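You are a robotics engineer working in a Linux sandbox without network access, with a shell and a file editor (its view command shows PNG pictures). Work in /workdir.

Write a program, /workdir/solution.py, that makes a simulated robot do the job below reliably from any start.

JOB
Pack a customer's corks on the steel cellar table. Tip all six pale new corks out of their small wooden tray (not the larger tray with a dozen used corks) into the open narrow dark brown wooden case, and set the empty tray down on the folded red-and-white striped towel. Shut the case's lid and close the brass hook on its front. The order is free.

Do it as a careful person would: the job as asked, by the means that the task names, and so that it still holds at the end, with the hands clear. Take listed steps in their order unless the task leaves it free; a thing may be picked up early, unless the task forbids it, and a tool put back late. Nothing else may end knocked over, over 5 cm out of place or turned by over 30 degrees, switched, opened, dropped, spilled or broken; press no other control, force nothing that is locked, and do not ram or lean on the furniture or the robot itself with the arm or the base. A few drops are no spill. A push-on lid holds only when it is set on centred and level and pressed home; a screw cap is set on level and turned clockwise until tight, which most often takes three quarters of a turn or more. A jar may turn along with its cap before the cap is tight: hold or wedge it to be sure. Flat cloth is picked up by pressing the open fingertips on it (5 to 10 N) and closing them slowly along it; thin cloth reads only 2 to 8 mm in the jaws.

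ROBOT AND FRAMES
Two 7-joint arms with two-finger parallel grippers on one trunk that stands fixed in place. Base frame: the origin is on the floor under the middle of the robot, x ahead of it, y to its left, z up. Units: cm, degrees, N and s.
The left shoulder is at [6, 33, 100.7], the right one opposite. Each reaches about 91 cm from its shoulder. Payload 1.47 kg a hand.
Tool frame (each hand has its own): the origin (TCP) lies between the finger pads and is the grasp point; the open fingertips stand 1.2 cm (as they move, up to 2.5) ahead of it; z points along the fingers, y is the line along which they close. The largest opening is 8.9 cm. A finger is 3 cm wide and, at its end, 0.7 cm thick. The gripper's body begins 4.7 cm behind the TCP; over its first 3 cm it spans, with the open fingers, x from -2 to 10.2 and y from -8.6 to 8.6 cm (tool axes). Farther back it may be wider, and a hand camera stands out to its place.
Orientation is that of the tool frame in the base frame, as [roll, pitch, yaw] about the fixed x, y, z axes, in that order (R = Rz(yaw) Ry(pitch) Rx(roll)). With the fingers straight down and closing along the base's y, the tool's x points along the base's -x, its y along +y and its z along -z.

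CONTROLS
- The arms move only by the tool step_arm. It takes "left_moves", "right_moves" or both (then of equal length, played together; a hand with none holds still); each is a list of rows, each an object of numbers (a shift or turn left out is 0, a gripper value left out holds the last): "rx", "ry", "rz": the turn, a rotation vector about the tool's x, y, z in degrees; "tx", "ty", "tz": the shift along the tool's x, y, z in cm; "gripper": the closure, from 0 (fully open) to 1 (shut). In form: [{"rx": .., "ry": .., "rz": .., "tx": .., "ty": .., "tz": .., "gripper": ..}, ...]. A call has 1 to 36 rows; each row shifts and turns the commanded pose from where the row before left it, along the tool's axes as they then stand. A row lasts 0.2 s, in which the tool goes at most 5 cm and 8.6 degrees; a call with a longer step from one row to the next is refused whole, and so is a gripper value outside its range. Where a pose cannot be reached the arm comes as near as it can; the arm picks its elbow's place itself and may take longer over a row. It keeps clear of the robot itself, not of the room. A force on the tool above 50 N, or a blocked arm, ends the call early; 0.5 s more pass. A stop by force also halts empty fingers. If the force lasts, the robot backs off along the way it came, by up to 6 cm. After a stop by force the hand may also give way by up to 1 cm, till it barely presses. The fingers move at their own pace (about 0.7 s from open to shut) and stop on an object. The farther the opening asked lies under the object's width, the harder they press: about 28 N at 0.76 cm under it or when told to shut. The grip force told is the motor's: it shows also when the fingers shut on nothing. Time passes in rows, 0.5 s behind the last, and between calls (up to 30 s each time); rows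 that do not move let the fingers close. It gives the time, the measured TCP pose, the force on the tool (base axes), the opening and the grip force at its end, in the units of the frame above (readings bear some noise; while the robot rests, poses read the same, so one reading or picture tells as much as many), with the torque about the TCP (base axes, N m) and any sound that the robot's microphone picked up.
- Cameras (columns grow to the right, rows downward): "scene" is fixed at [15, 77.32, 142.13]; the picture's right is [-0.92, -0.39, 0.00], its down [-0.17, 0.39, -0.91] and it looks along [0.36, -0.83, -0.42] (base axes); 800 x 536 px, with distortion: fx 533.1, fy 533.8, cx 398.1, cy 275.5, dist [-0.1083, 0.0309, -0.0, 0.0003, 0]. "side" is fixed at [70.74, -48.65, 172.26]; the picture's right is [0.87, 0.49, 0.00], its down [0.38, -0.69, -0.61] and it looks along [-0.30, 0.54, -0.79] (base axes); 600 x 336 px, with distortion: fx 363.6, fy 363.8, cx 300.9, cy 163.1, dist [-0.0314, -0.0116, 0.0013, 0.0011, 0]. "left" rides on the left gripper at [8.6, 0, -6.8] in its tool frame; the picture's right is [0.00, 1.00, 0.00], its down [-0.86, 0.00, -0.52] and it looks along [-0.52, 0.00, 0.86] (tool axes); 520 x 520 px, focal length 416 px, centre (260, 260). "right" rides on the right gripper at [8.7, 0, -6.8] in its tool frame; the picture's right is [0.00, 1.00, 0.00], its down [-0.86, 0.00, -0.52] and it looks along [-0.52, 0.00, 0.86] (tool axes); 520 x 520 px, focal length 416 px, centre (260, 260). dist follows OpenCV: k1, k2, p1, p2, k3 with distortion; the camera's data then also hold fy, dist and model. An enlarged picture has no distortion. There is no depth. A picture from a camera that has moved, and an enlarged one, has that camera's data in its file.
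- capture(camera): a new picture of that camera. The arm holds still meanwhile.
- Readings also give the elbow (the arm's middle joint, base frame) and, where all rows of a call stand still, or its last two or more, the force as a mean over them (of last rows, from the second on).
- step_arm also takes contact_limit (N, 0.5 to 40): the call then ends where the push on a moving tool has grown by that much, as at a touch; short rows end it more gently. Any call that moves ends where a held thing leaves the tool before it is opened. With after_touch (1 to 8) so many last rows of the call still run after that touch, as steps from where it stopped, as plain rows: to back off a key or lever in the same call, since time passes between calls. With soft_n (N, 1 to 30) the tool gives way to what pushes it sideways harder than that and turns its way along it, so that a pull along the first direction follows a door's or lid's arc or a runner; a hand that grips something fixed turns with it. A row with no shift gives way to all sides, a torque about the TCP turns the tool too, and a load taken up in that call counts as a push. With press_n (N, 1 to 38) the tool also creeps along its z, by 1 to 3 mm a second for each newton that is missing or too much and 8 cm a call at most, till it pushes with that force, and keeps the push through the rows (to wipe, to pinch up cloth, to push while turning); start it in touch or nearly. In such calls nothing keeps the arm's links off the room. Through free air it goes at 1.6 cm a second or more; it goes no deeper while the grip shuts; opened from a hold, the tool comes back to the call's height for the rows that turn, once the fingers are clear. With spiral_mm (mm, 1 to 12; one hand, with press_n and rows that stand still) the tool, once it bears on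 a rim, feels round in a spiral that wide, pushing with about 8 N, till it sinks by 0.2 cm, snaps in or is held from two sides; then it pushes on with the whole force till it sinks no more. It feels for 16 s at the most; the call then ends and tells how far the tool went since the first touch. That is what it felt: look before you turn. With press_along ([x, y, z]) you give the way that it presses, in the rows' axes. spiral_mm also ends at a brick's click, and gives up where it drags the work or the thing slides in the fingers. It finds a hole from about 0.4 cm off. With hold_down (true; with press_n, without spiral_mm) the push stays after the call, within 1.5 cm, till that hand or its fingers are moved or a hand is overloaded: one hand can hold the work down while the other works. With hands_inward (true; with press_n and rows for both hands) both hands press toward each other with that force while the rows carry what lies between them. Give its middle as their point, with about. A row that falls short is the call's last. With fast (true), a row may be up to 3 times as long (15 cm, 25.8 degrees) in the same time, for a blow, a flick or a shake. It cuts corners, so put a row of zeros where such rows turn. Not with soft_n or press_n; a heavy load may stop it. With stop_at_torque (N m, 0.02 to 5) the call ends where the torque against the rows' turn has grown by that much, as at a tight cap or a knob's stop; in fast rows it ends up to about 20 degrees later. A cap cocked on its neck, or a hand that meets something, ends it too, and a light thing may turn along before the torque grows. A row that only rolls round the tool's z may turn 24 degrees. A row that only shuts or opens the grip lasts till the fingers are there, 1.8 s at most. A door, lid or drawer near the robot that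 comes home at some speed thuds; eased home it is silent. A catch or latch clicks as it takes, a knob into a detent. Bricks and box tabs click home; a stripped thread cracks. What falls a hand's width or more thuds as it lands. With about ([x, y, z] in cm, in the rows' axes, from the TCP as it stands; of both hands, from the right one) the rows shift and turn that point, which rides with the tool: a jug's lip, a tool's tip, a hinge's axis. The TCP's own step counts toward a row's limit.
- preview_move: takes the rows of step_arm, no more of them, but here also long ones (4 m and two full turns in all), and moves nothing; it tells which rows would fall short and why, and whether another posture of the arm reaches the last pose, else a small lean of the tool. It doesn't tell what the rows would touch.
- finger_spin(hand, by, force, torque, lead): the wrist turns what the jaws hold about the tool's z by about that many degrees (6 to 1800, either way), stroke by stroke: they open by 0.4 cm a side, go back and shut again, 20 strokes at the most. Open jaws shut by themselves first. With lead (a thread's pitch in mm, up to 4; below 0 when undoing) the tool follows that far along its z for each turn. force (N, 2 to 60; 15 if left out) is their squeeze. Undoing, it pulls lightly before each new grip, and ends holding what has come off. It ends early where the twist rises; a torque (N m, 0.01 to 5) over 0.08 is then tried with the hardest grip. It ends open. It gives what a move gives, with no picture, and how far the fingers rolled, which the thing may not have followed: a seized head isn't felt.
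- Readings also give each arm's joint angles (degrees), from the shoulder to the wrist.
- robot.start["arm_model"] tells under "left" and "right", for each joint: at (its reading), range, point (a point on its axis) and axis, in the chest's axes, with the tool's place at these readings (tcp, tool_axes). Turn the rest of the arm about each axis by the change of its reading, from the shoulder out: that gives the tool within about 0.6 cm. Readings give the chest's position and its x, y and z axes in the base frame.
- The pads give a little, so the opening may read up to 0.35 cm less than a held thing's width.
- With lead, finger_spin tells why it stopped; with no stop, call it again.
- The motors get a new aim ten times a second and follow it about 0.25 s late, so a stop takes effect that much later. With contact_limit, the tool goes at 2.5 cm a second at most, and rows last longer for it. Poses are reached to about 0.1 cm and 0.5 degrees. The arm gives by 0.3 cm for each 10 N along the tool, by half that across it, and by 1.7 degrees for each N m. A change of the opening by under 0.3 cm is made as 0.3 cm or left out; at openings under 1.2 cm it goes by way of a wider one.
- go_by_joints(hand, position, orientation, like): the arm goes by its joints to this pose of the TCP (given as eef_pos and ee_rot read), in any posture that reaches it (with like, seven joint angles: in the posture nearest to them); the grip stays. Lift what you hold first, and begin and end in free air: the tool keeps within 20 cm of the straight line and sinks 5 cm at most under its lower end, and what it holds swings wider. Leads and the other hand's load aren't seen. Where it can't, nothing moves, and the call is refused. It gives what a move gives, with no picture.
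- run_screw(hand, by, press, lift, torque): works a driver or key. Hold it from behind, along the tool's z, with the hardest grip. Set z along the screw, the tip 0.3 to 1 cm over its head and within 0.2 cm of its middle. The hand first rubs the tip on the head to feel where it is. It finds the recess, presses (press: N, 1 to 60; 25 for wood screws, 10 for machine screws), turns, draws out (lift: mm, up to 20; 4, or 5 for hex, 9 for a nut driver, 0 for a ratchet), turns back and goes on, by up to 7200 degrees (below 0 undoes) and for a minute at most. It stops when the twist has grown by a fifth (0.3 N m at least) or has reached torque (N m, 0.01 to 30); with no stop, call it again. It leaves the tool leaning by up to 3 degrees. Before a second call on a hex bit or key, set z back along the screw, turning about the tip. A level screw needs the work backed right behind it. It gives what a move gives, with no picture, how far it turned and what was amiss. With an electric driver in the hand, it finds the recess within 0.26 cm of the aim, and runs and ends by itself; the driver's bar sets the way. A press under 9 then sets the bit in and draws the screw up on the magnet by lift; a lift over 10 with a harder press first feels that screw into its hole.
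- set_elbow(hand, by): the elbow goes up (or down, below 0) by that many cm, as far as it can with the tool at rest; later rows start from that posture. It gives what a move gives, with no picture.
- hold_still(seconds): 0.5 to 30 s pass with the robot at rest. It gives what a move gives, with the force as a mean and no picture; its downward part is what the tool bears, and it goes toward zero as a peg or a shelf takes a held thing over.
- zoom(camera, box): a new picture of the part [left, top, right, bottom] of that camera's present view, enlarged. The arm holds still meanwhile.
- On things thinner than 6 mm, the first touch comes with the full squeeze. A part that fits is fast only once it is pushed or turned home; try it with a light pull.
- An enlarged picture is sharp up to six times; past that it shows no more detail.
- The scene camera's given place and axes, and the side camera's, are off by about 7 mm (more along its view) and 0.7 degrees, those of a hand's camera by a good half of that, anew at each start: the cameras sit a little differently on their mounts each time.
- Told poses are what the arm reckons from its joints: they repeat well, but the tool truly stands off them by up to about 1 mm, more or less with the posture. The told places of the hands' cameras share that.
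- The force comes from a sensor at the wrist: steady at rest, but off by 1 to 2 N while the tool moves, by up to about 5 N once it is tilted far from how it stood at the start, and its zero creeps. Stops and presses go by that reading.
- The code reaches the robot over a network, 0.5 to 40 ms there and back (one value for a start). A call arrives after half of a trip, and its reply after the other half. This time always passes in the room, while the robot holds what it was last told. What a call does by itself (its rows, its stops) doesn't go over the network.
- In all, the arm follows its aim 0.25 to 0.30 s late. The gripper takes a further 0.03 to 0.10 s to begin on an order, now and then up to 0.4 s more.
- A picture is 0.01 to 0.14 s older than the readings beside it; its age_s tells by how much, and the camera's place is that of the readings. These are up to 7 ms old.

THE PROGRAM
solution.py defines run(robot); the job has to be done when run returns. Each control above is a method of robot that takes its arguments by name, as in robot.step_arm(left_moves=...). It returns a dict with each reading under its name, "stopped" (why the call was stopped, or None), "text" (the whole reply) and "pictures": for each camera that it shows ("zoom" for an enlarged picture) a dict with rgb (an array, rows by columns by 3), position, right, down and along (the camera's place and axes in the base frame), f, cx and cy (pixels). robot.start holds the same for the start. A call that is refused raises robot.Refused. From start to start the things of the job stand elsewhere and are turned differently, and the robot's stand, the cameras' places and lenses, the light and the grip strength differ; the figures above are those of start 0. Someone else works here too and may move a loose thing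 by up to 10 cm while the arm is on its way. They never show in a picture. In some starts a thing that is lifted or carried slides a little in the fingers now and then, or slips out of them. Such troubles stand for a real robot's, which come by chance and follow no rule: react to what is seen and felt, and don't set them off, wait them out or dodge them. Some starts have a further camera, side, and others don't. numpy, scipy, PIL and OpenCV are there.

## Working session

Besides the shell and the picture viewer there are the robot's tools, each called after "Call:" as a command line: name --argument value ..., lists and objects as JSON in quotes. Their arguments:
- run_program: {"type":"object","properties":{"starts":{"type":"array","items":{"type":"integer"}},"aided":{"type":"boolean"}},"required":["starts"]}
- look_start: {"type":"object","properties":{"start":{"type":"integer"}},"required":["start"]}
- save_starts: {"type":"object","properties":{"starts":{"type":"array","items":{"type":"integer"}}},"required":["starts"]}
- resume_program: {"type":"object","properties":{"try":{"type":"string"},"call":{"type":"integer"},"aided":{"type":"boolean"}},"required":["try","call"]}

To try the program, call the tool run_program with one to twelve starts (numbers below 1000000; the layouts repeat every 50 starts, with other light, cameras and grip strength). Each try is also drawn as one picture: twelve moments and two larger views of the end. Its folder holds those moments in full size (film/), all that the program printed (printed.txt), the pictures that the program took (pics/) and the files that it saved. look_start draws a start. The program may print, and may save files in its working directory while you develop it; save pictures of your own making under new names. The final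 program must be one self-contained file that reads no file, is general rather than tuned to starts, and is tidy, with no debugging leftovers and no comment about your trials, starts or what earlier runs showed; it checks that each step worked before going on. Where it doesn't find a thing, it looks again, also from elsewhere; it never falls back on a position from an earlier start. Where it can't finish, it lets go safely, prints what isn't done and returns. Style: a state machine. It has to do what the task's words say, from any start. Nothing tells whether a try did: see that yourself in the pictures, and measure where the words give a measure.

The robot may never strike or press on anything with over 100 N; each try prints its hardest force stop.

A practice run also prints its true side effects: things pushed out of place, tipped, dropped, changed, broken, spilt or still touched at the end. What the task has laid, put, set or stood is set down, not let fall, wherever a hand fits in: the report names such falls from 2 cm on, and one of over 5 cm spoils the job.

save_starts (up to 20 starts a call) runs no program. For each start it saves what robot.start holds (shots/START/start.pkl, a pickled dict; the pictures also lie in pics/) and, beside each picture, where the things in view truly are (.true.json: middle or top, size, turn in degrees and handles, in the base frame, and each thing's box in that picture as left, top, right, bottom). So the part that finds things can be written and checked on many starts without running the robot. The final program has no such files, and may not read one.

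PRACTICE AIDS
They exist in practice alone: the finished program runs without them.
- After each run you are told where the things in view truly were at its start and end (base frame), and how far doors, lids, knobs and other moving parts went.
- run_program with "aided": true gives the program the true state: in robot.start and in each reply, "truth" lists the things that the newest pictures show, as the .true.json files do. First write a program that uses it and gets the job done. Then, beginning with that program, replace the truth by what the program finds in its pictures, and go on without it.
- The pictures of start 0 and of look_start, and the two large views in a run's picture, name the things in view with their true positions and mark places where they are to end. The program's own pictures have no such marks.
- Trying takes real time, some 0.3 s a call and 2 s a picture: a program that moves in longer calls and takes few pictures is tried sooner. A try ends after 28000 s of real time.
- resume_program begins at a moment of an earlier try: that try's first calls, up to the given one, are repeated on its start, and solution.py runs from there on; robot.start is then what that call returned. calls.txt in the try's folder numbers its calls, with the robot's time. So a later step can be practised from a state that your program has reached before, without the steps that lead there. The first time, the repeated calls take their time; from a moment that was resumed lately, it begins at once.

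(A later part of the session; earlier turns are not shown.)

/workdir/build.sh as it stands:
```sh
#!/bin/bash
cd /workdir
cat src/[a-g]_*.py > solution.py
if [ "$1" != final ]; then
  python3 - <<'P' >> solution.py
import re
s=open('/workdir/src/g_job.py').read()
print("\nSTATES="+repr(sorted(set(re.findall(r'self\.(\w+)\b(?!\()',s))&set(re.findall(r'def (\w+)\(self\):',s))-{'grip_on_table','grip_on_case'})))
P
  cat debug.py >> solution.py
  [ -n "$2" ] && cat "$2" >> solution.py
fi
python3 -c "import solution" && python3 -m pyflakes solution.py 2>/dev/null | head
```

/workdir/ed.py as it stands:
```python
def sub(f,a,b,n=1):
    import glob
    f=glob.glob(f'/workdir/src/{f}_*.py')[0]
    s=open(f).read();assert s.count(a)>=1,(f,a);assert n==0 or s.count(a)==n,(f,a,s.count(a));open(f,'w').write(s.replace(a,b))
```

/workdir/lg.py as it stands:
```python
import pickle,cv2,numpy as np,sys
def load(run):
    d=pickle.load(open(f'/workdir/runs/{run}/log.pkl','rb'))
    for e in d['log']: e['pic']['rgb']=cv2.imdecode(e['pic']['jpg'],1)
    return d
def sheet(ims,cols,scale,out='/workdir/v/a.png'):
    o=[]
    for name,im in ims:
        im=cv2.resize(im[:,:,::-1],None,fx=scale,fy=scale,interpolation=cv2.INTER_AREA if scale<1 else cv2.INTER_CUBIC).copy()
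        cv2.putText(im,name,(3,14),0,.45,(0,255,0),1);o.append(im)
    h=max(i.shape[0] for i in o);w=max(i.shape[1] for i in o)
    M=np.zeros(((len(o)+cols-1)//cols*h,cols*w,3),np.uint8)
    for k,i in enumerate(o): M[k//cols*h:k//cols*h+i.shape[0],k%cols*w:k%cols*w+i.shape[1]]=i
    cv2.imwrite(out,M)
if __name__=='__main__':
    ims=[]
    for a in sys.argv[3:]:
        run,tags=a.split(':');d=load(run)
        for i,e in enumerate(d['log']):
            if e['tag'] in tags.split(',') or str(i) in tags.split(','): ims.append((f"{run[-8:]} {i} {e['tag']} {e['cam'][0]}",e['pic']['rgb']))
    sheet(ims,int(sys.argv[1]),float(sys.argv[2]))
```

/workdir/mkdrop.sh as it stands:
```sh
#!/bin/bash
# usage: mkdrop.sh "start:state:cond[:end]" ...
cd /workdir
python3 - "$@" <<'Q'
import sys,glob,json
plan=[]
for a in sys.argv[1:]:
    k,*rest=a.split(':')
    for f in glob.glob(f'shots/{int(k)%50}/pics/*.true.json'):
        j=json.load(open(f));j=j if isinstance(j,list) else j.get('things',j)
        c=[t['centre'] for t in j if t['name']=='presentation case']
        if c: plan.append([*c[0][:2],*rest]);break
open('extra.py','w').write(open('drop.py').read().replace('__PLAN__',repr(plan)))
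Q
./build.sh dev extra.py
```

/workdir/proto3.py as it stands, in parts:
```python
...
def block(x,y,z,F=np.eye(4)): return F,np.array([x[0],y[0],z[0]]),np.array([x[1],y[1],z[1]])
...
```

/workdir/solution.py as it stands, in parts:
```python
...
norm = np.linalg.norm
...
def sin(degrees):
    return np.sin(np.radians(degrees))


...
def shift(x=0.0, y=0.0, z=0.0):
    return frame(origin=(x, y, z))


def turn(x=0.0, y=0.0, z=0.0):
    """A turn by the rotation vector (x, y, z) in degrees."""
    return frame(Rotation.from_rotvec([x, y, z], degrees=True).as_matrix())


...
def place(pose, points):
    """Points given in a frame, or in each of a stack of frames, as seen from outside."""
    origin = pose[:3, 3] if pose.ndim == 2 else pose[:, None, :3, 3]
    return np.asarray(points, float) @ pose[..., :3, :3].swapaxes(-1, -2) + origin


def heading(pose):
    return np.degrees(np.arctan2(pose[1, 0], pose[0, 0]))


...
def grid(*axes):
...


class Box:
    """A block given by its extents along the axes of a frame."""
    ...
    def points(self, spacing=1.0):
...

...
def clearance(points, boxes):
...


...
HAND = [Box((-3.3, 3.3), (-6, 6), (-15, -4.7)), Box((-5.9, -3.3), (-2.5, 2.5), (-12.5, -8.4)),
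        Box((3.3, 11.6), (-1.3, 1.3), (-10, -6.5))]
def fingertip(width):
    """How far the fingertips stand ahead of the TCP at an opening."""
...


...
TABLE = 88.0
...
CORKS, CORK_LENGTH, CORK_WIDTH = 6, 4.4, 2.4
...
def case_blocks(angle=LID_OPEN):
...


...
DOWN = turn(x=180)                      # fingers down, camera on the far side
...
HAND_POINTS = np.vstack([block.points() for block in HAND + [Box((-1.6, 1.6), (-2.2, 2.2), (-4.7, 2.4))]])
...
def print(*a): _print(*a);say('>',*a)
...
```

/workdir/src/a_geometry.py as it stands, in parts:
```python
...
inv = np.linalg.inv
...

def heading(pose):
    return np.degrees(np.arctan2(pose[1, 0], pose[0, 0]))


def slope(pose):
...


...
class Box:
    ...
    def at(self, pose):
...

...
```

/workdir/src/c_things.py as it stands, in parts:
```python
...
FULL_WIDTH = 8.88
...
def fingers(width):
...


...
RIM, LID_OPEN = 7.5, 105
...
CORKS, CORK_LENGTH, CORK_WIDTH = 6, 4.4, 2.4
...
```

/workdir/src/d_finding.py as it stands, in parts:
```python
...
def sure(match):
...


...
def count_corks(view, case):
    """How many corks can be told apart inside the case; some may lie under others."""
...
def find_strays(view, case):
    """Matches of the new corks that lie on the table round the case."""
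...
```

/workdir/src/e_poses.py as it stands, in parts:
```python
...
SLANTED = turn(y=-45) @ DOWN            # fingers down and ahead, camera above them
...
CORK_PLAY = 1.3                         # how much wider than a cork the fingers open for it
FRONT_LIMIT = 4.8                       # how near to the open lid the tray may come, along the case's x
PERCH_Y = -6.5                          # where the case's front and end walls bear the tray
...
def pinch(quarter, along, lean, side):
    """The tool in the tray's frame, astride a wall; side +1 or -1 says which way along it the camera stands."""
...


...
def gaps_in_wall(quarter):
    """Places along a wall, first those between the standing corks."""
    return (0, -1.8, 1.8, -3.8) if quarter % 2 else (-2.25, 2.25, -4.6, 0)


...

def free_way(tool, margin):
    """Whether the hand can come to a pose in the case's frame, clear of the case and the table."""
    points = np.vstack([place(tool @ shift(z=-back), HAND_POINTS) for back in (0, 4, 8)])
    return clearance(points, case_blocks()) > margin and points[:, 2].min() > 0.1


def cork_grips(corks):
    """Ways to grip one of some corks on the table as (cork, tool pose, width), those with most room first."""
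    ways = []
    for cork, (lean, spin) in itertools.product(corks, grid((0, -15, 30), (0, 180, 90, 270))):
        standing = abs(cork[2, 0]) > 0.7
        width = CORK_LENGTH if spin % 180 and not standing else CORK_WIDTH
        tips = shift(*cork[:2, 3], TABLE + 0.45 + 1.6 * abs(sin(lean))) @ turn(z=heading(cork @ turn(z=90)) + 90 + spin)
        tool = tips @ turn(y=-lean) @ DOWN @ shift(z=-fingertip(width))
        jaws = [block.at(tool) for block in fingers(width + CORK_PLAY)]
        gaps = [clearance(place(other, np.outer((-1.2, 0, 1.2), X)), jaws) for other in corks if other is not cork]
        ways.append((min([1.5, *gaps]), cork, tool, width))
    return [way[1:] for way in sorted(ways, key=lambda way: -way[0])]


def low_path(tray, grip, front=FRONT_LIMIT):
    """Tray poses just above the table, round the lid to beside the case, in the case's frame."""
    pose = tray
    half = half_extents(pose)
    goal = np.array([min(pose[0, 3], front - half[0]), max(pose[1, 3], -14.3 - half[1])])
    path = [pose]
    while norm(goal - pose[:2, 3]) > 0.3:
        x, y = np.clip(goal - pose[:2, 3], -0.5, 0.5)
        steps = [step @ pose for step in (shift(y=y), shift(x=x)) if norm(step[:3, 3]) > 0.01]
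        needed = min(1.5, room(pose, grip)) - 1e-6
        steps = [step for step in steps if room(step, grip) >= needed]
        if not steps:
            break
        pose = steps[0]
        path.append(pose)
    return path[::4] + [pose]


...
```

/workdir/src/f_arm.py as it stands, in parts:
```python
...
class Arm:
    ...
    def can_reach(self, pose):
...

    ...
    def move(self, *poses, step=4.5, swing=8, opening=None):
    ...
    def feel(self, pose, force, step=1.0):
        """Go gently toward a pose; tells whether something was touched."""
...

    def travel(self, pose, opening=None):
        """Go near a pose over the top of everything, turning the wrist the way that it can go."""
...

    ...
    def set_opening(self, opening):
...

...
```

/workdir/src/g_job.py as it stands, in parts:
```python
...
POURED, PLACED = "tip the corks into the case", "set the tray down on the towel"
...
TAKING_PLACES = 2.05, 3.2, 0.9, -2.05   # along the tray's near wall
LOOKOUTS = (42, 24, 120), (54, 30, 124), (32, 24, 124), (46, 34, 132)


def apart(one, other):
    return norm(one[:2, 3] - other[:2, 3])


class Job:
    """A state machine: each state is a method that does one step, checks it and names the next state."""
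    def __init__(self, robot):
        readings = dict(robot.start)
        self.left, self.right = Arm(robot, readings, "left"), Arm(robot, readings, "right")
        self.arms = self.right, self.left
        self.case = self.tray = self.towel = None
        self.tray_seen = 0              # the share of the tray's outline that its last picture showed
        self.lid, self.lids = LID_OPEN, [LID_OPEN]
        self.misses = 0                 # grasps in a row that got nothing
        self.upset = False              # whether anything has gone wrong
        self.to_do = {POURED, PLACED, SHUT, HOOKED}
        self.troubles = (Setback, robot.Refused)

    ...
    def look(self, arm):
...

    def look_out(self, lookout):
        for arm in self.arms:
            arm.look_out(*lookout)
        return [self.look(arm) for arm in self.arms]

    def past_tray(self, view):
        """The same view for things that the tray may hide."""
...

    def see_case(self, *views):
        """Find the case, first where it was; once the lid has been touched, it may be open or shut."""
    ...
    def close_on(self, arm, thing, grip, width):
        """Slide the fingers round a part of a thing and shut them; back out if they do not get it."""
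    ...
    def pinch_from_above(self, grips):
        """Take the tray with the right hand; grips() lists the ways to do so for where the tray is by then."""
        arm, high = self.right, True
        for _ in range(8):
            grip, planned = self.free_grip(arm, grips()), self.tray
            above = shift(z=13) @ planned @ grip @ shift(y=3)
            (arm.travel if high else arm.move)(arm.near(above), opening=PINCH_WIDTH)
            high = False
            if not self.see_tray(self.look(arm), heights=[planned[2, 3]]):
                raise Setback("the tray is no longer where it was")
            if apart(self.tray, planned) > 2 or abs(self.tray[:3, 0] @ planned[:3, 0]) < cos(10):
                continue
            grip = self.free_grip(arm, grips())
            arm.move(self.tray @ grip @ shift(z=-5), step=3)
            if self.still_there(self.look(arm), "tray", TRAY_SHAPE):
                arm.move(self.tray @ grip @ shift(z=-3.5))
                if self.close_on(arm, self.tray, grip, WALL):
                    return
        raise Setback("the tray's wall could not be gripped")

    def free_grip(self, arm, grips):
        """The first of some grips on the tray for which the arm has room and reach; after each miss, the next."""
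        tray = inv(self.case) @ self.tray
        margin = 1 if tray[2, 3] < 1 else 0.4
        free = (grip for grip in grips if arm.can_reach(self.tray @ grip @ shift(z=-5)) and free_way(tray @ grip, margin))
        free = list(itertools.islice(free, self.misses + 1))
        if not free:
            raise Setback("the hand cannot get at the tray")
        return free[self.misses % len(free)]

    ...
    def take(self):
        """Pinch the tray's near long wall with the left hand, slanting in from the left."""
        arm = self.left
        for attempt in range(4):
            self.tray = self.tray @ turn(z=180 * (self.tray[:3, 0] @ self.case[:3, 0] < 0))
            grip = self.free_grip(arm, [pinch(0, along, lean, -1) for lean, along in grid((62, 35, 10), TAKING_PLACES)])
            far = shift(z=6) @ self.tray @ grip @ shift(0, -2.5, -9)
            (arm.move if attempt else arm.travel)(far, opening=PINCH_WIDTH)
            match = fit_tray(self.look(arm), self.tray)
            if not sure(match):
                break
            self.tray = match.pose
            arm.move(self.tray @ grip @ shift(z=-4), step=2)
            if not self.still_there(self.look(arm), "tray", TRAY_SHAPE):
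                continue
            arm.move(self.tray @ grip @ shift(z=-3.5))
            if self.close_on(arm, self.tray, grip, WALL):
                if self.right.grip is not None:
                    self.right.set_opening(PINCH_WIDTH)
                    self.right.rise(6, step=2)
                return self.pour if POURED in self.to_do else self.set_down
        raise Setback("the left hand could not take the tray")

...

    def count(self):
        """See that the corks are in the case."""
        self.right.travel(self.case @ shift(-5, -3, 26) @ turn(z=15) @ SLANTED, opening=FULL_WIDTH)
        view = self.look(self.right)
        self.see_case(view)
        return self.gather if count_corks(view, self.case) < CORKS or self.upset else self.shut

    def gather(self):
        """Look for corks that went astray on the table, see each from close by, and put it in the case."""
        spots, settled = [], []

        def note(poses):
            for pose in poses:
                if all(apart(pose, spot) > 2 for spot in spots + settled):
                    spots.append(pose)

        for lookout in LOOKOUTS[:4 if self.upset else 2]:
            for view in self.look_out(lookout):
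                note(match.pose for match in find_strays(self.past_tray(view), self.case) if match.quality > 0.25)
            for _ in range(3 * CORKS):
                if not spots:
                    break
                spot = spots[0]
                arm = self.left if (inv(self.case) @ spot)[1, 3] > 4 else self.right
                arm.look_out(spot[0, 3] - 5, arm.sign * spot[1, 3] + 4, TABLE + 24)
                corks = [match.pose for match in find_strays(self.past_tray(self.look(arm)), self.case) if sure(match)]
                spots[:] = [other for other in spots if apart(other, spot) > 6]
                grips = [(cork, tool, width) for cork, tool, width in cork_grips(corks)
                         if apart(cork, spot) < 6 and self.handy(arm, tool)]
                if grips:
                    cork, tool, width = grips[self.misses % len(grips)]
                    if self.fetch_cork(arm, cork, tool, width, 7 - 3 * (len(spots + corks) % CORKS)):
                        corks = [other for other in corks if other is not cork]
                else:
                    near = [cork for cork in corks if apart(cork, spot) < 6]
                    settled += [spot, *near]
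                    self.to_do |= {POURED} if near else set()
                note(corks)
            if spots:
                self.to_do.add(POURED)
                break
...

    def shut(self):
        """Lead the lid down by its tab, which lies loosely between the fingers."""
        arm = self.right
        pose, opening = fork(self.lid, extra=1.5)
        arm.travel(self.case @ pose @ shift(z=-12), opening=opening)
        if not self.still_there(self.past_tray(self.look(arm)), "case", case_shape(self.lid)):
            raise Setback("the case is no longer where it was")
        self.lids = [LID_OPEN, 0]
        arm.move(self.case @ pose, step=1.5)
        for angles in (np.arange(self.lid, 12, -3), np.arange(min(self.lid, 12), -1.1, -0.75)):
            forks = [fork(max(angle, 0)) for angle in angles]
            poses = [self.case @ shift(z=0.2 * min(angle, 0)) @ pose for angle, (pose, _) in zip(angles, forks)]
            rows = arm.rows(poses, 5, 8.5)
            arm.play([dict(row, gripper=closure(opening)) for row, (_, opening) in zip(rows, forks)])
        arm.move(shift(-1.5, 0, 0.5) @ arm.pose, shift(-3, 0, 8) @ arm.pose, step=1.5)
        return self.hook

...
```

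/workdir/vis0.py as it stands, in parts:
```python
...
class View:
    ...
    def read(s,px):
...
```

View /workdir/v/a.png

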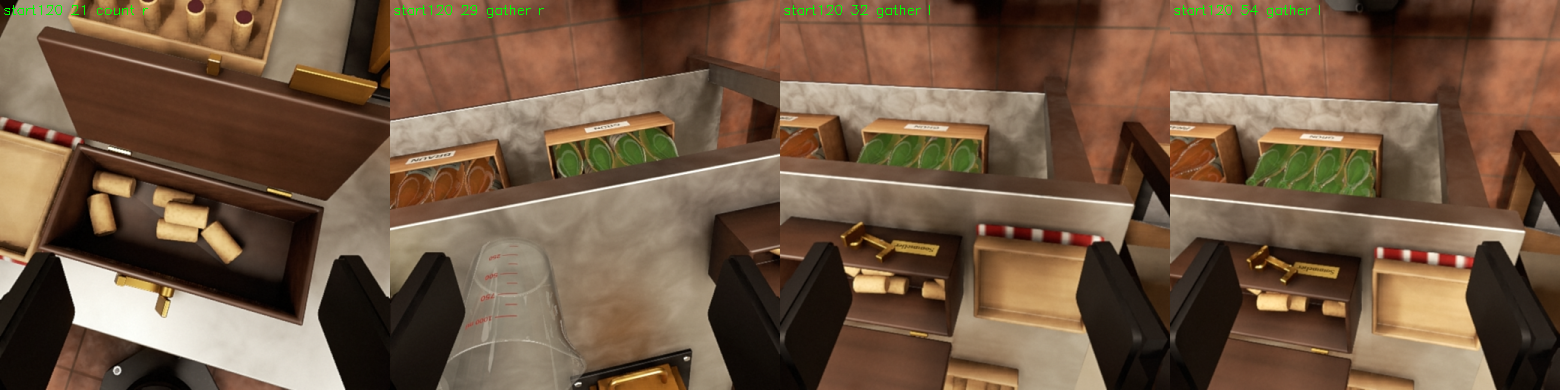

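```bash
cd /workdir && cat > t27.py <<'E'
import numpy as np,itertools
from solution import *
rng=np.random.default_rng(1)
def hits(tool,width,backs):
    pts=np.vstack([b.points(1.0) for b in HAND+[Box((-1.6,1.6),(-width/2-2.3,width/2+2.3),(-4.7,0)),Box((-1.6,1.6),(-width/2-1.4,width/2+1.4),(0,2.3))]])
    P=np.vstack([place(b,pts) for b in backs]);P[:,2]-=TABLE
    r=np.hypot(P[:,0]+3.5,P[:,1]+39.3);jug=(P[:,2]<14.5)&(r<4.6+1.4*P[:,2]/14.5+1.0*(P[:,2]>12)*(abs(P[:,0]+3.5)<2))
    mill=(P[:,0]>14)&(P[:,1]>-31)&(P[:,1]<-13)&((P[:,2]<5)|(P[:,0]>16))
    return jug.any() or mill.any()
def grips(cork,leans):
    out=[]
    for lean,spin in grid(leans,(0,180,90,270)):
        standing=abs(cork[2,0])>.7
        width=CORK_LENGTH if spin%180 and not standing else CORK_WIDTH
        tips=shift(*cork[:2,3],TABLE+.45+1.6*abs(sin(lean)))@turn(z=heading(cork@turn(z=90))+90+spin)
        out.append((tips@turn(y=-lean)@DOWN@shift(z=-fingertip(width)),width,lean))
    return out
def free(tool,backs):
    t=shift(z=-TABLE)@tool
    P=np.vstack([place(t@shift(z=-b),HAND_POINTS) for b in backs]);return clearance(P,case_blocks())>.5 and P[:,2].min()>.1
res={k:[] for k in('old','new','new45')}
n=0
while n<150:
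    x,y=rng.uniform(-12,12),rng.uniform(-33.5,-14.5)
    if np.hypot(x+3.5,y+39.3)<6.2: continue
    n+=1
    cork=shift(x,y,TABLE+1.2)@turn(z=rng.uniform(0,360))
    ok=lambda t:t[0,0]<.35 and -t[1,0]<.1
    old=[(t,w) for t,w,l in grips(cork,(0,-15,30)) if ok(t) and free(t,(0,4,8))]
    res['old'].append([not hits(t,w,[shift(z=b)@t for b in range(0,22,3)]) for t,w in old])
    for name,leans in(('new',(0,-15,-30,30)),('new45',(0,-15,-30,20,40))):
        opts=[(t,w) for t,w,l in grips(cork,leans) if ok(t) and free(t,range(0,21,4))]
        goal=np.array([-12,-12])
        opts.sort(key=lambda o:norm(place(o[0],HAND_POINTS)[:,:2]-goal,axis=1).max()*0+norm(place(o[0],(0,0,-10))[:2]-goal))
        res[name].append([not hits(t,w,[t@shift(z=-b) for b in range(0,21,3)]) for t,w in opts])
for k,v in res.items(): print(k,'none',sum(not r for r in v),'first',np.mean([any(r[:1]) for r in v]).round(2),'two',np.mean([any(r[:2]) for r in v]).round(2),'four',np.mean([any(r[:4]) for r in v]).round(2),'any',np.mean([any(r) for r in v]).round(2))
E
./build.sh final; time python3 t27.py
```

```text
old none 2 first 0.6 two 0.68 four 0.77 any 0.77
new none 2 first 0.73 two 0.75 four 0.8 any 0.8
new45 none 2 first 0.75 two 0.77 four 0.81 any 0.82
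real	0m15.455s
user	0m12.185s
sys	0m3.464s
```

```bash
cd /workdir && cp -r src src_021 && python3 - <<'E'
from ed import sub
s=open('src/g_job.py').read()
a=s.index('    def count(self):');b=s.index('    def shut(self):')
new='''    def count(self):
        """See that the corks are in the case."""
        self.right.travel(self.case @ shift(-5, -3, 26) @ turn(z=15) @ SLANTED, opening=FULL_WIDTH)
        view = self.look(self.right)
        self.see_case(view)
        return self.search if count_corks(view, self.case) < CORKS or self.upset else self.shut

    def search(self):
        """Look over the table for places where a cork may have gone astray."""
        self.spots = []
        for lookout in LOOKOUTS[:4 if self.upset else 2]:
            for view in self.look_out(lookout):
                matches = find_strays(self.past_tray(view), self.case)
                self.note_spots(match.pose for match in matches if match.quality > 0.25)
        return self.gather if self.spots else self.shut

    def note_spots(self, poses):
        for pose in poses:
            if all(apart(pose, spot) > 2 for spot in self.spots + self.lost):
                self.spots.append(pose)

    def gather(self):
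        """See each of those places from close by, and put the corks that are there in the case."""
        for attempt in range(4 * CORKS):
            if not self.spots:
                break
            spot = self.spots[0]
            arm, other = (self.left, self.right) if (inv(self.case) @ spot)[1, 3] > 4 else self.arms
            other.look_out(*ASIDE)
            corks = self.corks_in_sight(arm, spot)
            near = [cork for cork in corks if apart(cork, spot) < 6 and all(apart(cork, it) > 2 for it in self.lost)]
            self.spots = [place for place in self.spots if apart(place, spot) > 6]
            grips = [grip for grip in cork_grips(near, corks, self.case @ shift(-12, 12 * arm.sign))
                     if self.handy(arm, grip[1])]
            if not grips or self.misses > 3:
                self.lost, self.misses = self.lost + near, 0
            else:
                cork, tool, width = grips[self.misses % len(grips)]
                if self.fetch_cork(arm, cork, tool, width, arm.sign * (7 - 3 * (attempt % 3))):
                    corks = [it for it in corks if it is not cork]
            self.note_spots(corks)
        if self.lost or self.spots:
            self.to_do.add(POURED)
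        self.left.look_out(*ASIDE)
        return self.shut

    def corks_in_sight(self, arm, spot):
        """The corks round a place on which two pictures agree; what lies below the table seems to move."""
        sightings = []
        for back, aside in ((11, 8), (5, 4)):
            arm.look_out(spot[0, 3] - back, arm.sign * spot[1, 3] + aside, TABLE + 24)
            sightings.append(find_strays(self.past_tray(self.look(arm)), self.case))
        first = [match.pose for match in sightings[0] if match.quality > 0.25]
        return [match.pose for match in sightings[1] if sure(match) and any(apart(match.pose, it) < 1.2 for it in first)]

    def handy(self, arm, tool):
        """Whether a hand can get to a pose with its camera turned from the things at the back and the side."""
        camera_x, camera_y = tool[:2, 0]
        turned_in = camera_x < 0.35 and arm.sign * camera_y < 0.1
        return turned_in and arm.can_reach(tool @ shift(z=-5)) and free_way(inv(self.case) @ tool, 0.5, CORK_APPROACH)

    def fetch_cork(self, arm, cork, tool, width, along):
        """Put a cork in the case, at a place along it; tells whether the fingers got it."""
        above = arm.near(tool @ shift(z=-CORK_APPROACH))
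        arm.travel(above, opening=width + CORK_PLAY)
        got = self.close_on(arm, cork, inv(cork) @ tool, width)
        arm.move(above, step=3)
        if got:
            inside = self.case @ shift(-0.5, along, RIM + 0.5) @ SLANTED
            arm.travel(inside @ shift(z=-12))
            arm.feel(inside, force=3)
            arm.set_opening(width + CORK_PLAY)
            arm.move(inside @ shift(z=-12))
        return got

'''
open('src/g_job.py','w').write(s[:a]+new+s[b:])
sub('g','LOOKOUTS = (42, 24, 120), (54, 30, 124), (32, 24, 124), (46, 34, 132)\n','LOOKOUTS = (42, 24, 120), (54, 30, 124), (32, 24, 124), (46, 34, 132)\nASIDE = 42, 36, 126                     # where a hand waits while the other works in the middle\n')
sub('g','''        self.upset = False ''','''        self.spots, self.lost = [], []  # where corks may lie on the table, and those that cannot be got
        self.upset = False ''')
sub('g','''        for arm in self.arms:
            arm.look_out(*lookout)
        return [self''','''        for arm in sorted(self.arms, key=lambda arm: arm.sign * arm.pose[1, 3]):
            arm.look_out(*lookout)
        return [self''')
# pinch with brushing
sub('g','''            grip, planned = self.free_grip(arm, grips()), self.tray
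''','''            skipped = max(0, self.misses - 1)
            grip, planned = self.free_grip(arm, grips(), skipped), self.tray
''')
sub('g','''            grip = self.free_grip(arm, grips())
            arm.move(self.tray @ grip @ shift(z=-5), step=3)
''','''            grip = self.free_grip(arm, grips(), skipped)
            if self.misses and slope(self.tray) < 10:
                self.brush_corks(arm, grip)
            arm.move(self.tray @ grip @ shift(z=-5), step=3)
''')
sub('g','''    def free_grip(self, arm, grips):
        """The first of some grips on the tray for which the arm has room and reach; after each miss, the next."""
''','''    def brush_corks(self, arm, grip):
        """Pass the fingertips inward just over the wall, to push away corks that lie where they are to go."""
        over, inward = self.tray @ shift(z=1.85) @ grip, np.sign(inv(grip)[1, 3])
        outside = over @ shift(y=-2.5 * inward)
        arm.move(shift(z=3.5) @ outside, step=3)
        if not arm.feel(outside, force=3):
            arm.feel(over @ shift(y=0.8 * inward), force=3, step=0.5)
        arm.move(over, step=1)

    def free_grip(self, arm, grips, skipped):
        """Of the grips on the tray for which the arm has room and reach, the first after so many."""
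''')
sub('g','''        free = list(itertools.islice(free, self.misses + 1))''','''        free = list(itertools.islice(free, skipped + 1))''')
sub('g','''        return free[self.misses % len(free)]''','''        return free[skipped % len(free)]''')
sub('g','''            grip = self.free_grip(arm, [pinch(0, along, lean, -1) for lean, along in grid((62, 35, 10), TAKING_PLACES)])
''','''            grips = [pinch(0, along, lean, -1) for lean, along in grid((62, 35, 10), TAKING_PLACES)]
            grip = self.free_grip(arm, grips, self.misses)
''')
sub('e','''    return (0, -1.8, 1.8, -3.8) if quarter % 2 else (-2.25, 2.25, -4.6, 0)''','''    return (0, -1.2, 1.2) if quarter % 2 else (-2.25, 2.25, 0, -4.6)''')
sub('e','''def free_way(tool, margin):
    """Whether the hand can come to a pose in the case's frame, clear of the case and the table."""
    points = np.vstack([place(tool @ shift(z=-back), HAND_POINTS) for back in (0, 4, 8)])''','''def free_way(tool, margin, length=8):
    """Whether the hand can come along its fingers to a pose in the case's frame, clear of the case and the table."""
    points = np.vstack([place(tool @ shift(z=-back), HAND_POINTS) for back in range(0, length + 1, 4)])''')
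s=open('src/e_poses.py').read()
a=s.index('def cork_grips');b=s.index('def low_path')
new='''def cork_grips(wanted, corks, open_place):
    """Ways to grip a cork on the table as (cork, tool pose, width), the best first.

    The fingers should keep clear of the other corks, and the hand should lean toward an open place.
    """
    ways = []
    for cork, (lean, spin) in itertools.product(wanted, grid((0, -15, -30, 20, 40), (0, 90, 180, 270))):
        standing = abs(cork[2, 0]) > 0.7
        width = CORK_LENGTH if spin % 180 and not standing else CORK_WIDTH
        tips = shift(*cork[:2, 3], TABLE + 0.45 + 1.6 * abs(sin(lean))) @ turn(z=heading(cork @ turn(z=90)) + 90 + spin)
        tool = tips @ turn(y=-lean) @ DOWN @ shift(z=-fingertip(width))
        jaws = [block.at(tool) for block in fingers(width + CORK_PLAY)]
        gaps = [clearance(place(other, np.outer((-1.2, 0, 1.2), X)), jaws) for other in corks if other is not cork]
        ways.append((apart(tool @ shift(z=-10), open_place) - 12 * min([1.5, *gaps]), cork, tool, width))
    return [way[1:] for way in sorted(ways, key=lambda way: way[0])]


'''
open('src/e_poses.py','w').write(s[:a]+new+s[b:])
sub('e','''FRONT_LIMIT = 4.8 ''','''CORK_APPROACH = 20                      # how far the hand feels its way to a cork
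FRONT_LIMIT = 4.8 ''')
sub('g','''def apart(one, other):
    return norm(one[:2, 3] - other[:2, 3])


''','')
sub('a','''def heading(pose):''','''def apart(one, other):
    return norm(one[:2, 3] - other[:2, 3])


def heading(pose):''')
E
sed -i 's/\[place for place in self.spots if apart(place, spot) > 6\]/[it for it in self.spots if apart(it, spot) > 6]/' src/g_job.py
./mkdrop.sh "120:carry:z>10" "125:carry:z>9" "60:carry:z>10" "12:carry:z>8" "53:carry:z>1.7 and y>-23" "56:carry:z>5"; tail -c 600 extra.py | head -3; grep PLAN= extra.py | cut -c1-400
```

```text
_moves':[{'gripper':closure(3.2)}]+[{}]*4})
                r=_step(s,**{h+'_moves':[{'gripper':1.0}]})
                if p[4:] and p[4]=='end': CUR['stop']=1
PLAN=json.load(open('/workdir/plan.json')) if False else [[55.1, 3.0, 'carry', 'z>10'], [53.2, -2.0, 'carry', 'z>9'], [62.2, -2.0, 'carry', 'z>10'], [63.5, 3.0, 'carry', 'z>8'], [59.0, -8.5, 'carry', 'z>1.7 and y>-23'], [52.1, -2.0, 'carry', 'z>5']]
```

Call:
run_program --starts '[120,125,60,12,53,56]' --aided true

```text
start 120: the program ran to its end; ended at 274 s after 145 calls; force stops 0; side effects: none; picture: runs/022_start120/film.png
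truly, at the start (base frame, cm): cork tray middle [55.1, -19.0, 89.1], turned -180.0 degrees; presentation case middle [55.1, 3.0, 91.7], turned -90.0 degrees; new cork middle [59.6, -16.2, 90.8], turned 130.0 degrees; new cork middle [55.1, -16.2, 90.8], turned -177.0 degrees; new cork middle [50.6, -16.2, 90.8], turned -124.0 degrees; new cork middle [59.6, -21.8, 90.8], turned 165.0 degrees; new cork middle [55.1, -21.8, 90.8], turned -99.0 degrees; new cork middle [50.6, -21.8, 90.8], turned 35.0 degrees; folded tea towel middle [55.1, 25.0, 88.8], turned 90.0 degrees; sommelier case lid middle [63.1, 3.0, 100.9], turned to 105.0 degrees (shut 0.0, open 105.0); sommelier case hook middle [48.6, 4.6, 92.6], turned to 70.0 degrees (shut 0.0, open 70.0)
truly, at the end (base frame, cm): cork tray middle [54.3, 25.0, 90.8], turned -90.0 degrees; presentation case middle [55.2, 2.9, 91.7], turned -89.0 degrees; new cork middle [52.7, 12.2, 90.9], turned 62.0 degrees; new cork middle [55.3, 6.0, 89.8], turned 114.0 degrees; new cork middle [58.4, -6.4, 91.0], turned -85.0 degrees; new cork middle [56.1, 12.3, 89.8], turned -41.0 degrees; new cork middle [58.8, 4.0, 90.9], turned -8.0 degrees; new cork middle [57.8, 0.2, 90.9], turned 50.0 degrees; folded tea towel middle [55.1, 25.0, 88.8], turned 90.0 degrees; sommelier case lid middle [55.2, 2.9, 96.3], turned to -0.0 degrees (shut 0.0, open 105.0); sommelier case hook middle [48.7, 3.3, 94.1], turned to 0.0 degrees (shut 0.0, open 70.0)
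truly, parts that move: sommelier case lid turns from 0 (shut) to 105 (open) degrees: 105 at the start, -0 to 105 on the way, -0 at the end; sommelier case hook turns from 0 (shut) to 70 (open) degrees: 70 at the start, -0 to 70 on the way, 0 at the end; cork mill drawer slides from 0 (shut) to 120 (open) mm: 0 at the start, 0 to 0 on the way, 0 at the end; cork mill front roller turns from 0 (shut) to 360 (open) degrees: 0 at the start, 0 to 0 on the way, 0 at the end; cork mill rear roller turns from 0 (shut) to 360 (open) degrees: 0 at the start, 0 to 0 on the way, 0 at the end
carry: the right hand lost its hold
Done: tip the corks into the case
Done: set the tray down on the towel
Done: shut the lid
Done: close the hook

start 125: the program ran to its end; ended at 251 s after 134 calls; force stops 0; side effects: none; picture: runs/022_start125/film.png
truly, at the start (base frame, cm): cork tray middle [53.2, -24.0, 89.1], turned 180.0 degrees; presentation case middle [53.2, -2.0, 91.7], turned -90.0 degrees; new cork middle [57.7, -21.2, 90.8], turned 130.0 degrees; new cork middle [53.2, -21.2, 90.8], turned -177.0 degrees; new cork middle [48.7, -21.2, 90.8], turned -124.0 degrees; new cork middle [57.7, -26.8, 90.8], turned 165.0 degrees; new cork middle [53.2, -26.8, 90.8], turned -99.0 degrees; new cork middle [48.7, -26.8, 90.8], turned 35.0 degrees; folded tea towel middle [53.2, 20.0, 88.8], turned 90.0 degrees; sommelier case lid middle [61.2, -2.1, 100.9], turned to 105.0 degrees (shut 0.0, open 105.0); sommelier case hook middle [46.7, -0.4, 92.6], turned to 70.0 degrees (shut 0.0, open 70.0); measuring jug middle [49.7, -43.0, 95.2], turned -90.0 degrees
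truly, at the end (base frame, cm): cork tray middle [52.9, 20.5, 90.8], turned -90.0 degrees; presentation case middle [53.2, -2.2, 91.7], turned -89.0 degrees; new cork middle [55.5, 6.2, 89.8], turned -105.0 degrees; new cork middle [54.1, -3.6, 89.8], turned 6.0 degrees; new cork middle [56.6, -11.4, 89.8], turned -172.0 degrees; new cork middle [55.4, 1.7, 89.9], turned -66.0 degrees; new cork middle [56.8, -1.4, 90.6], turned -165.0 degrees; new cork middle [56.8, -5.3, 90.9], turned 106.0 degrees; folded tea towel middle [53.2, 20.0, 88.8], turned 90.0 degrees; sommelier case lid middle [53.2, -2.2, 96.3], turned to -0.0 degrees (shut 0.0, open 105.0); sommelier case hook middle [46.7, -1.7, 94.1], turned to 0.0 degrees (shut 0.0, open 70.0)
truly, parts that move: sommelier case lid turns from 0 (shut) to 105 (open) degrees: 105 at the start, -0 to 105 on the way, -0 at the end; sommelier case hook turns from 0 (shut) to 70 (open) degrees: 70 at the start, -0 to 70 on the way, 0 at the end; cork mill drawer slides from 0 (shut) to 120 (open) mm: 0 at the start, 0 to 0 on the way, 0 at the end; cork mill front roller turns from 0 (shut) to 360 (open) degrees: 0 at the start, 0 to 0 on the way, 0 at the end; cork mill rear roller turns from 0 (shut) to 360 (open) degrees: 0 at the start, 0 to 0 on the way, 0 at the end; haze meter power switch turns from 0 (shut) to 70 (open) degrees: 0 at the start, 0 to 0 on the way, 0 at the end
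carry: the right hand lost its hold
Done: tip the corks into the case
Done: set the tray down on the towel
Done: shut the lid
Done: close the hook

start 60: the program ran to its end; ended at 393 s after 206 calls; force stops 0; side effects: none; picture: runs/022_start60/film.png
truly, at the start (base frame, cm): cork tray middle [62.2, -24.0, 89.1], turned -180.0 degrees; presentation case middle [62.2, -2.0, 91.7], turned -90.0 degrees; new cork middle [66.7, -21.2, 90.8], turned 130.0 degrees; new cork middle [62.2, -21.2, 90.8], turned -177.0 degrees; new cork middle [57.7, -21.2, 90.8], turned -124.0 degrees; new cork middle [66.7, -26.8, 90.8], turned 165.0 degrees; new cork middle [62.2, -26.8, 90.8], turned -99.0 degrees; new cork middle [57.7, -26.8, 90.8], turned 35.0 degrees; folded tea towel middle [62.2, 20.0, 88.8], turned 90.0 degrees; sommelier case lid middle [70.2, -2.0, 100.9], turned to 105.0 degrees (shut 0.0, open 105.0); sommelier case hook middle [55.7, -0.4, 92.6], turned to 70.0 degrees (shut 0.0, open 70.0)
truly, at the end (base frame, cm): cork tray middle [61.7, 20.5, 90.8], turned -89.0 degrees; presentation case middle [62.2, -2.4, 91.7], turned -89.0 degrees; new cork middle [73.3, -19.1, 89.1], turned 108.0 degrees; new cork middle [64.4, 3.3, 89.8], turned -53.0 degrees; new cork middle [66.0, -9.5, 89.8], turned -180.0 degrees; new cork middle [72.4, -22.6, 89.1], turned 91.0 degrees; new cork middle [65.8, -1.9, 89.8], turned -179.0 degrees; new cork middle [62.8, 7.0, 89.8], turned 48.0 degrees; folded tea towel middle [62.2, 20.0, 88.8], turned 90.0 degrees; sommelier case lid middle [62.2, -2.4, 96.3], turned to -0.0 degrees (shut 0.0, open 105.0); sommelier case hook middle [55.7, -2.0, 94.1], turned to 0.0 degrees (shut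 0.0, open 70.0)
truly, parts that move: sommelier case lid turns from 0 (shut) to 105 (open) degrees: 105 at the start, -0 to 105 on the way, -0 at the end; sommelier case hook turns from 0 (shut) to 70 (open) degrees: 70 at the start, -0 to 70 on the way, 0 at the end; cork mill drawer slides from 0 (shut) to 120 (open) mm: 0 at the start, 0 to 0 on the way, -0 at the end; cork mill front roller turns from 0 (shut) to 360 (open) degrees: 0 at the start, 0 to 0 on the way, 0 at the end; cork mill rear roller turns from 0 (shut) to 360 (open) degrees: 0 at the start, 0 to 0 on the way, 0 at the end; cork mill crank turns from 0 (shut) to 360 (open) degrees: 0 at the start, 0 to 0 on the way, 0 at the end; haze meter power switch turns from 0 (shut) to 70 (open) degrees: 0 at the start, 0 to 0 on the way, 0 at the end
carry: the right hand lost its hold
Not done: tip the corks into the case
Done: set the tray down on the towel
Done: shut the lid
Done: close the hook

start 12: the program ran to its end; ended at 212 s after 108 calls; force stops 0; side effects: none; picture: runs/022_start12/film.png
truly, at the start (base frame, cm): cork tray middle [63.5, -19.0, 89.1], turned 180.0 degrees; presentation case middle [63.5, 3.0, 91.7], turned -90.0 degrees; new cork middle [68.0, -16.2, 90.8], turned 130.0 degrees; new cork middle [63.5, -16.2, 90.8], turned -177.0 degrees; new cork middle [59.0, -16.2, 90.8], turned -124.0 degrees; new cork middle [68.0, -21.8, 90.8], turned 165.0 degrees; new cork middle [63.5, -21.8, 90.8], turned -99.0 degrees; new cork middle [59.0, -21.8, 90.8], turned 35.0 degrees; folded tea towel middle [63.5, 25.0, 88.8], turned 90.0 degrees; sommelier case lid middle [71.5, 2.9, 100.9], turned to 105.0 degrees (shut 0.0, open 105.0); sommelier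 case hook middle [57.0, 4.6, 92.6], turned to 70.0 degrees (shut 0.0, open 70.0)
truly, at the end (base frame, cm): cork tray middle [63.2, 25.1, 90.8], turned -90.0 degrees; presentation case middle [63.5, 2.7, 91.7], turned -89.0 degrees; new cork middle [66.8, 13.4, 90.9], turned 163.0 degrees; new cork middle [64.7, 8.3, 89.8], turned 0.0 degrees; new cork middle [66.9, -6.2, 89.8], turned -176.0 degrees; new cork middle [63.3, 12.1, 89.8], turned -63.0 degrees; new cork middle [62.6, 4.8, 89.8], turned -153.0 degrees; new cork middle [65.2, -2.8, 90.9], turned -52.0 degrees; folded tea towel middle [63.5, 25.0, 88.8], turned 90.0 degrees; sommelier case lid middle [63.5, 2.7, 96.3], turned to -0.0 degrees (shut 0.0, open 105.0); sommelier case hook middle [57.0, 3.1, 94.1], turned to 0.0 degrees (shut 0.0, open 70.0)
truly, parts that move: sommelier case lid turns from 0 (shut) to 105 (open) degrees: 105 at the start, -0 to 105 on the way, -0 at the end; sommelier case hook turns from 0 (shut) to 70 (open) degrees: 70 at the start, -0 to 70 on the way, 0 at the end; cork mill front roller turns from 0 (shut) to 360 (open) degrees: 0 at the start, 0 to 0 on the way, 0 at the end; cork mill drawer slides from 0 (shut) to 120 (open) mm: 0 at the start, 0 to 0 on the way, 0 at the end; cork mill rear roller turns from 0 (shut) to 360 (open) degrees: 0 at the start, 0 to 0 on the way, 0 at the end; cork mill crank turns from 0 (shut) to 360 (open) degrees: 0 at the start, 0 to 0 on the way, 0 at the end
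carry: the right hand lost its hold
Done: tip the corks into the case
Done: set the tray down on the towel
Done: shut the lid
Done: close the hook

start 53: the program ran to its end; ended at 274 s after 142 calls; force stops 0; side effects: none; picture: runs/022_start53/film.png
truly, at the start (base frame, cm): cork tray middle [64.8, -32.0, 89.1], turned 7.0 degrees; presentation case middle [59.0, -8.5, 91.7], turned -90.0 degrees; new cork middle [60.7, -35.4, 90.8], turned -42.0 degrees; new cork middle [65.2, -34.8, 90.8], turned 10.0 degrees; new cork middle [69.6, -34.2, 90.8], turned 63.0 degrees; new cork middle [60.0, -29.8, 90.8], turned -7.0 degrees; new cork middle [64.4, -29.2, 90.8], turned 89.0 degrees; new cork middle [68.9, -28.6, 90.8], turned -138.0 degrees; folded tea towel middle [55.2, 16.5, 88.8], turned -108.0 degrees; sommelier case lid middle [67.0, -8.6, 100.9], turned to 105.0 degrees (shut 0.0, open 105.0); sommelier case hook middle [52.5, -6.9, 92.6], turned to 70.0 degrees (shut 0.0, open 70.0)
truly, at the end (base frame, cm): cork tray middle [55.0, 16.3, 90.8], turned 90.0 degrees; presentation case middle [59.0, -8.5, 91.7], turned -90.0 degrees; new cork middle [60.9, -11.4, 90.9], turned 174.0 degrees; new cork middle [61.1, -7.0, 89.8], turned 64.0 degrees; new cork middle [59.9, 0.7, 89.8], turned 124.0 degrees; new cork middle [62.3, -17.6, 89.8], turned 10.0 degrees; new cork middle [61.3, -4.2, 90.7], turned -143.0 degrees; new cork middle [61.3, -1.5, 89.8], turned 123.0 degrees; folded tea towel middle [55.2, 16.5, 88.8], turned -108.0 degrees; sommelier case lid middle [59.0, -8.6, 96.3], turned to -0.0 degrees (shut 0.0, open 105.0); sommelier case hook middle [52.5, -8.1, 94.1], turned to 0.0 degrees (shut 0.0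, open 70.0)
truly, parts that move: sommelier case lid turns from 0 (shut) to 105 (open) degrees: 105 at the start, -0 to 105 on the way, -0 at the end; sommelier case hook turns from 0 (shut) to 70 (open) degrees: 70 at the start, -0 to 70 on the way, 0 at the end; haze meter power switch turns from 0 (shut) to 70 (open) degrees: 0 at the start, 0 to 0 on the way, 0 at the end; cork mill front roller turns from 0 (shut) to 360 (open) degrees: 0 at the start, 0 to 0 on the way, 0 at the end; haze meter door turns from 0 (shut) to 110 (open) degrees: 0 at the start, 0 to 0 on the way, 0 at the end; cork mill drawer slides from 0 (shut) to 120 (open) mm: 0 at the start, 0 to 0 on the way, 0 at the end; cork mill crank turns from 0 (shut) to 360 (open) degrees: 0 at the start, 0 to 0 on the way, 0 at the end; cork mill rear roller turns from 0 (shut) to 360 (open) degrees: 0 at the start, 0 to 0 on the way, 0 at the end
carry: the right hand lost its hold
Done: tip the corks into the case
Done: set the tray down on the towel
Done: shut the lid
Done: close the hook

start 56: the program ran to its end; ended at 285 s after 159 calls; force stops 0; side effects: none; picture: runs/022_start56/film.png
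truly, at the start (base frame, cm): cork tray middle [51.4, -25.0, 89.1], turned 86.0 degrees; presentation case middle [52.1, -2.0, 91.7], turned -90.0 degrees; new cork middle [53.9, -29.7, 90.8], turned 36.0 degrees; new cork middle [54.2, -25.2, 90.8], turned 89.0 degrees; new cork middle [54.5, -20.7, 90.8], turned 142.0 degrees; new cork middle [48.3, -29.3, 90.8], turned 71.0 degrees; new cork middle [48.6, -24.8, 90.8], turned 168.0 degrees; new cork middle [48.9, -20.3, 90.8], turned -59.0 degrees; folded tea towel middle [61.1, 22.2, 88.8], turned -79.0 degrees; sommelier case lid middle [60.1, -2.1, 100.9], turned to 105.0 degrees (shut 0.0, open 105.0); sommelier case hook middle [45.6, -0.4, 92.6], turned to 70.0 degrees (shut 0.0, open 70.0)
truly, at the end (base frame, cm): cork tray middle [61.2, 22.9, 90.8], turned 90.0 degrees; presentation case middle [52.1, -2.2, 91.7], turned -89.0 degrees; new cork middle [53.2, 0.0, 89.8], turned -78.0 degrees; new cork middle [53.9, 2.6, 89.8], turned -78.0 degrees; new cork middle [54.4, 8.3, 89.8], turned 88.0 degrees; new cork middle [54.6, -6.1, 89.8], turned 93.0 degrees; new cork middle [50.2, 5.4, 89.8], turned -73.0 degrees; new cork middle [55.6, 2.0, 92.1], turned 1.0 degrees; folded tea towel middle [61.1, 22.2, 88.8], turned -79.0 degrees; sommelier case lid middle [52.0, -2.3, 96.3], turned to -0.0 degrees (shut 0.0, open 105.0); sommelier case hook middle [45.5, -1.8, 94.1], turned to 0.0 degrees (shut 0.0, open 70.0)
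truly, parts that move: sommelier case lid turns from 0 (shut) to 105 (open) degrees: 105 at the start, -0 to 105 on the way, -0 at the end; sommelier case hook turns from 0 (shut) to 70 (open) degrees: 70 at the start, -0 to 70 on the way, 0 at the end; cork mill drawer slides from 0 (shut) to 120 (open) mm: 0 at the start, 0 to 0 on the way, 0 at the end; cork mill front roller turns from 0 (shut) to 360 (open) degrees: 0 at the start, 0 to 0 on the way, 0 at the end; cork mill rear roller turns from 0 (shut) to 360 (open) degrees: 0 at the start, 0 to 0 on the way, 0 at the end
carry: the right hand lost its hold
Done: tip the corks into the case
Done: set the tray down on the towel
Done: shut the lid
Done: close the hook
```

```bash
cd /workdir && python3 rep.py 022 | cut -c1-200; sed -n '/^search/,/^shut/p' runs/022_start60/debug.txt | cut -c1-120
```

```text
022_start12 calibrate survey pick carry recover survey pick carry take pour set_down count search shut hook hook end ['corks 6'] end 211.5 cpu 42
   carry r 42.1 [0.0, -0.1, 0.1] 3.2 thud, thud
   carry !! Setback('the right hand lost its hold')
   carry #14 l SLID [0.2, -0.1, -0.7] tilt 2 vs 0 [0.70 0.57] case[0.1, -0.2, -0.1] [0.69 0.45]
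022_start120 calibrate survey pick carry recover survey pick carry take pour set_down count search gather shut hook hook end ['corks 6'] end 274.4 cpu 66
   carry r 42.6 [-0.1, -0.1, -0.3] 3.2 thud
   carry !! Setback('the right hand lost its hold')
   set_down #19 l SLID [-0.1, -0.1, -0.5] tilt 1 vs 0 [0.91 0.35] [0.57 0.50] towel[-0.7, 0.2, 0.0]
   gather #39 l [0.34 0.55 NO] [0.48 1.00] [0.45 1.00]
022_start125 calibrate survey pick carry recover survey pick carry take pour set_down count search gather shut hook hook end ['corks 6'] end 250.8 cpu 59
   carry r 40.8 [-0.1, 0.1, 0.2] 3.2 thud
   carry !! Setback('the right hand lost its hold')
   gather #37 l [0.43 0.50] [0.50 1.00] [0.00 1.00 NO] [0.42 1.00]
022_start53 calibrate survey pick carry recover survey pick carry take pour set_down count search gather shut hook hook end ['corks 6'] end 274.3 cpu 71
   carry !! Setback('the right hand lost its hold')
022_start56 calibrate survey pick carry recover survey pick carry steady take pour set_down count search gather shut hook hook end ['corks 6'] end 285.0 cpu 68
   carry !! Setback('the right hand lost its hold')
   hook #49 r [0.47 1.00]
022_start60 calibrate survey pick carry recover survey pick carry take pour set_down count search gather shut hook hook end ['corks 4'] end 393.3 cpu 71
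   carry r 42.8 [0.3, 0.1, -0.2] 3.19 thud
   carry !! Setback('the right hand lost its hold')
   pick #14 r [0.49 0.46] tray[0.2, 0.1, -0.4]
   gather !! fetch [10.4, -20.2, 1.2] 4.4 [-0.0, 0.8, 0.6] -7
   gather !! fetch [10.4, -20.2, 1.2] 4.4 [-0.0, 0.8, 0.6] -7
   gather !! fetch [10.4, -20.2, 1.2] 2.4 [-0.9, -0.0, -0.5] -4
   gather !! fetch [10.4, -20.2, 1.2] 2.4 [-1.0, -0.0, -0.3] -1
   gather !! fetch [10.5, -20.2, 1.2] 2.4 [-1.0, -0.0, 0.0] -7
   hook #59 r  case MOVED [-0.1, -0.4, 0.0] yaw 1 tilt 0 [0.73 1.00]
   hook > Not done: tip the corks into the case
search 174.4
  #26 r
  #27 l
  #28 r
  #29 l
  #30 r
  #31 l
  #32 r
  #33 l
gather 206.0
  #34 r
  #35 r [0.67 1.00] [0.71 1.00]
  !! fetch [10.4, -20.2, 1.2] 4.4 [-0.0, 0.8, 0.6] -7
    r 226.8 [-1.7, 0.6, -0.7] 5.66  stopped in row 19 (right hand): the force on the tool changed by as mu
  #36 r
  #37 r
  #38 r
  #39 r
  #40 r
  #41 r
  #42 l
  #43 l [0.23 0.47 NO]
  #44 l
  #45 l
  #46 r
  #47 r [0.67 1.00] [0.69 1.00]
  !! fetch [10.4, -20.2, 1.2] 4.4 [-0.0, 0.8, 0.6] -7
    r 281.7 [-1.3, 0.5, 0.7] 5.66  stopped in row 19 (right hand): the force on the tool changed by as mu
  #48 r
  #49 r [0.67 1.00] [0.70 1.00]
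  !! fetch [10.4, -20.2, 1.2] 2.4 [-0.9, -0.0, -0.5] -4
    r 303.0 [0.4, 0.3, 0.0] 3.76  stopped in row 21 (right hand): the force on the tool changed by as mu
  #50 r
  #51 r [0.68 1.00] [0.70 1.00]
  !! fetch [10.4, -20.2, 1.2] 2.4 [-1.0, -0.0, -0.3] -1
    r 323.1 [0.7, -0.2, -0.2] 3.69  stopped in row 21 (right hand): the force on the tool changed by as mu
  #52 r
  #53 r [0.70 1.00] [0.72 1.00]
  !! fetch [10.5, -20.2, 1.2] 2.4 [-1.0, -0.0, 0.0] -7
    r 343.1 [0.7, 0.1, 0.4] 3.69  stopped in row 20 (right hand): the force on the tool changed by as mu
  #54 r
  #55 r [0.71 1.00] [0.69 1.00]
shut 354.2
```

```bash
cd /workdir && python3 lg.py 3 0.9 022_start60:34,35,25
```

```text
(no output)
```

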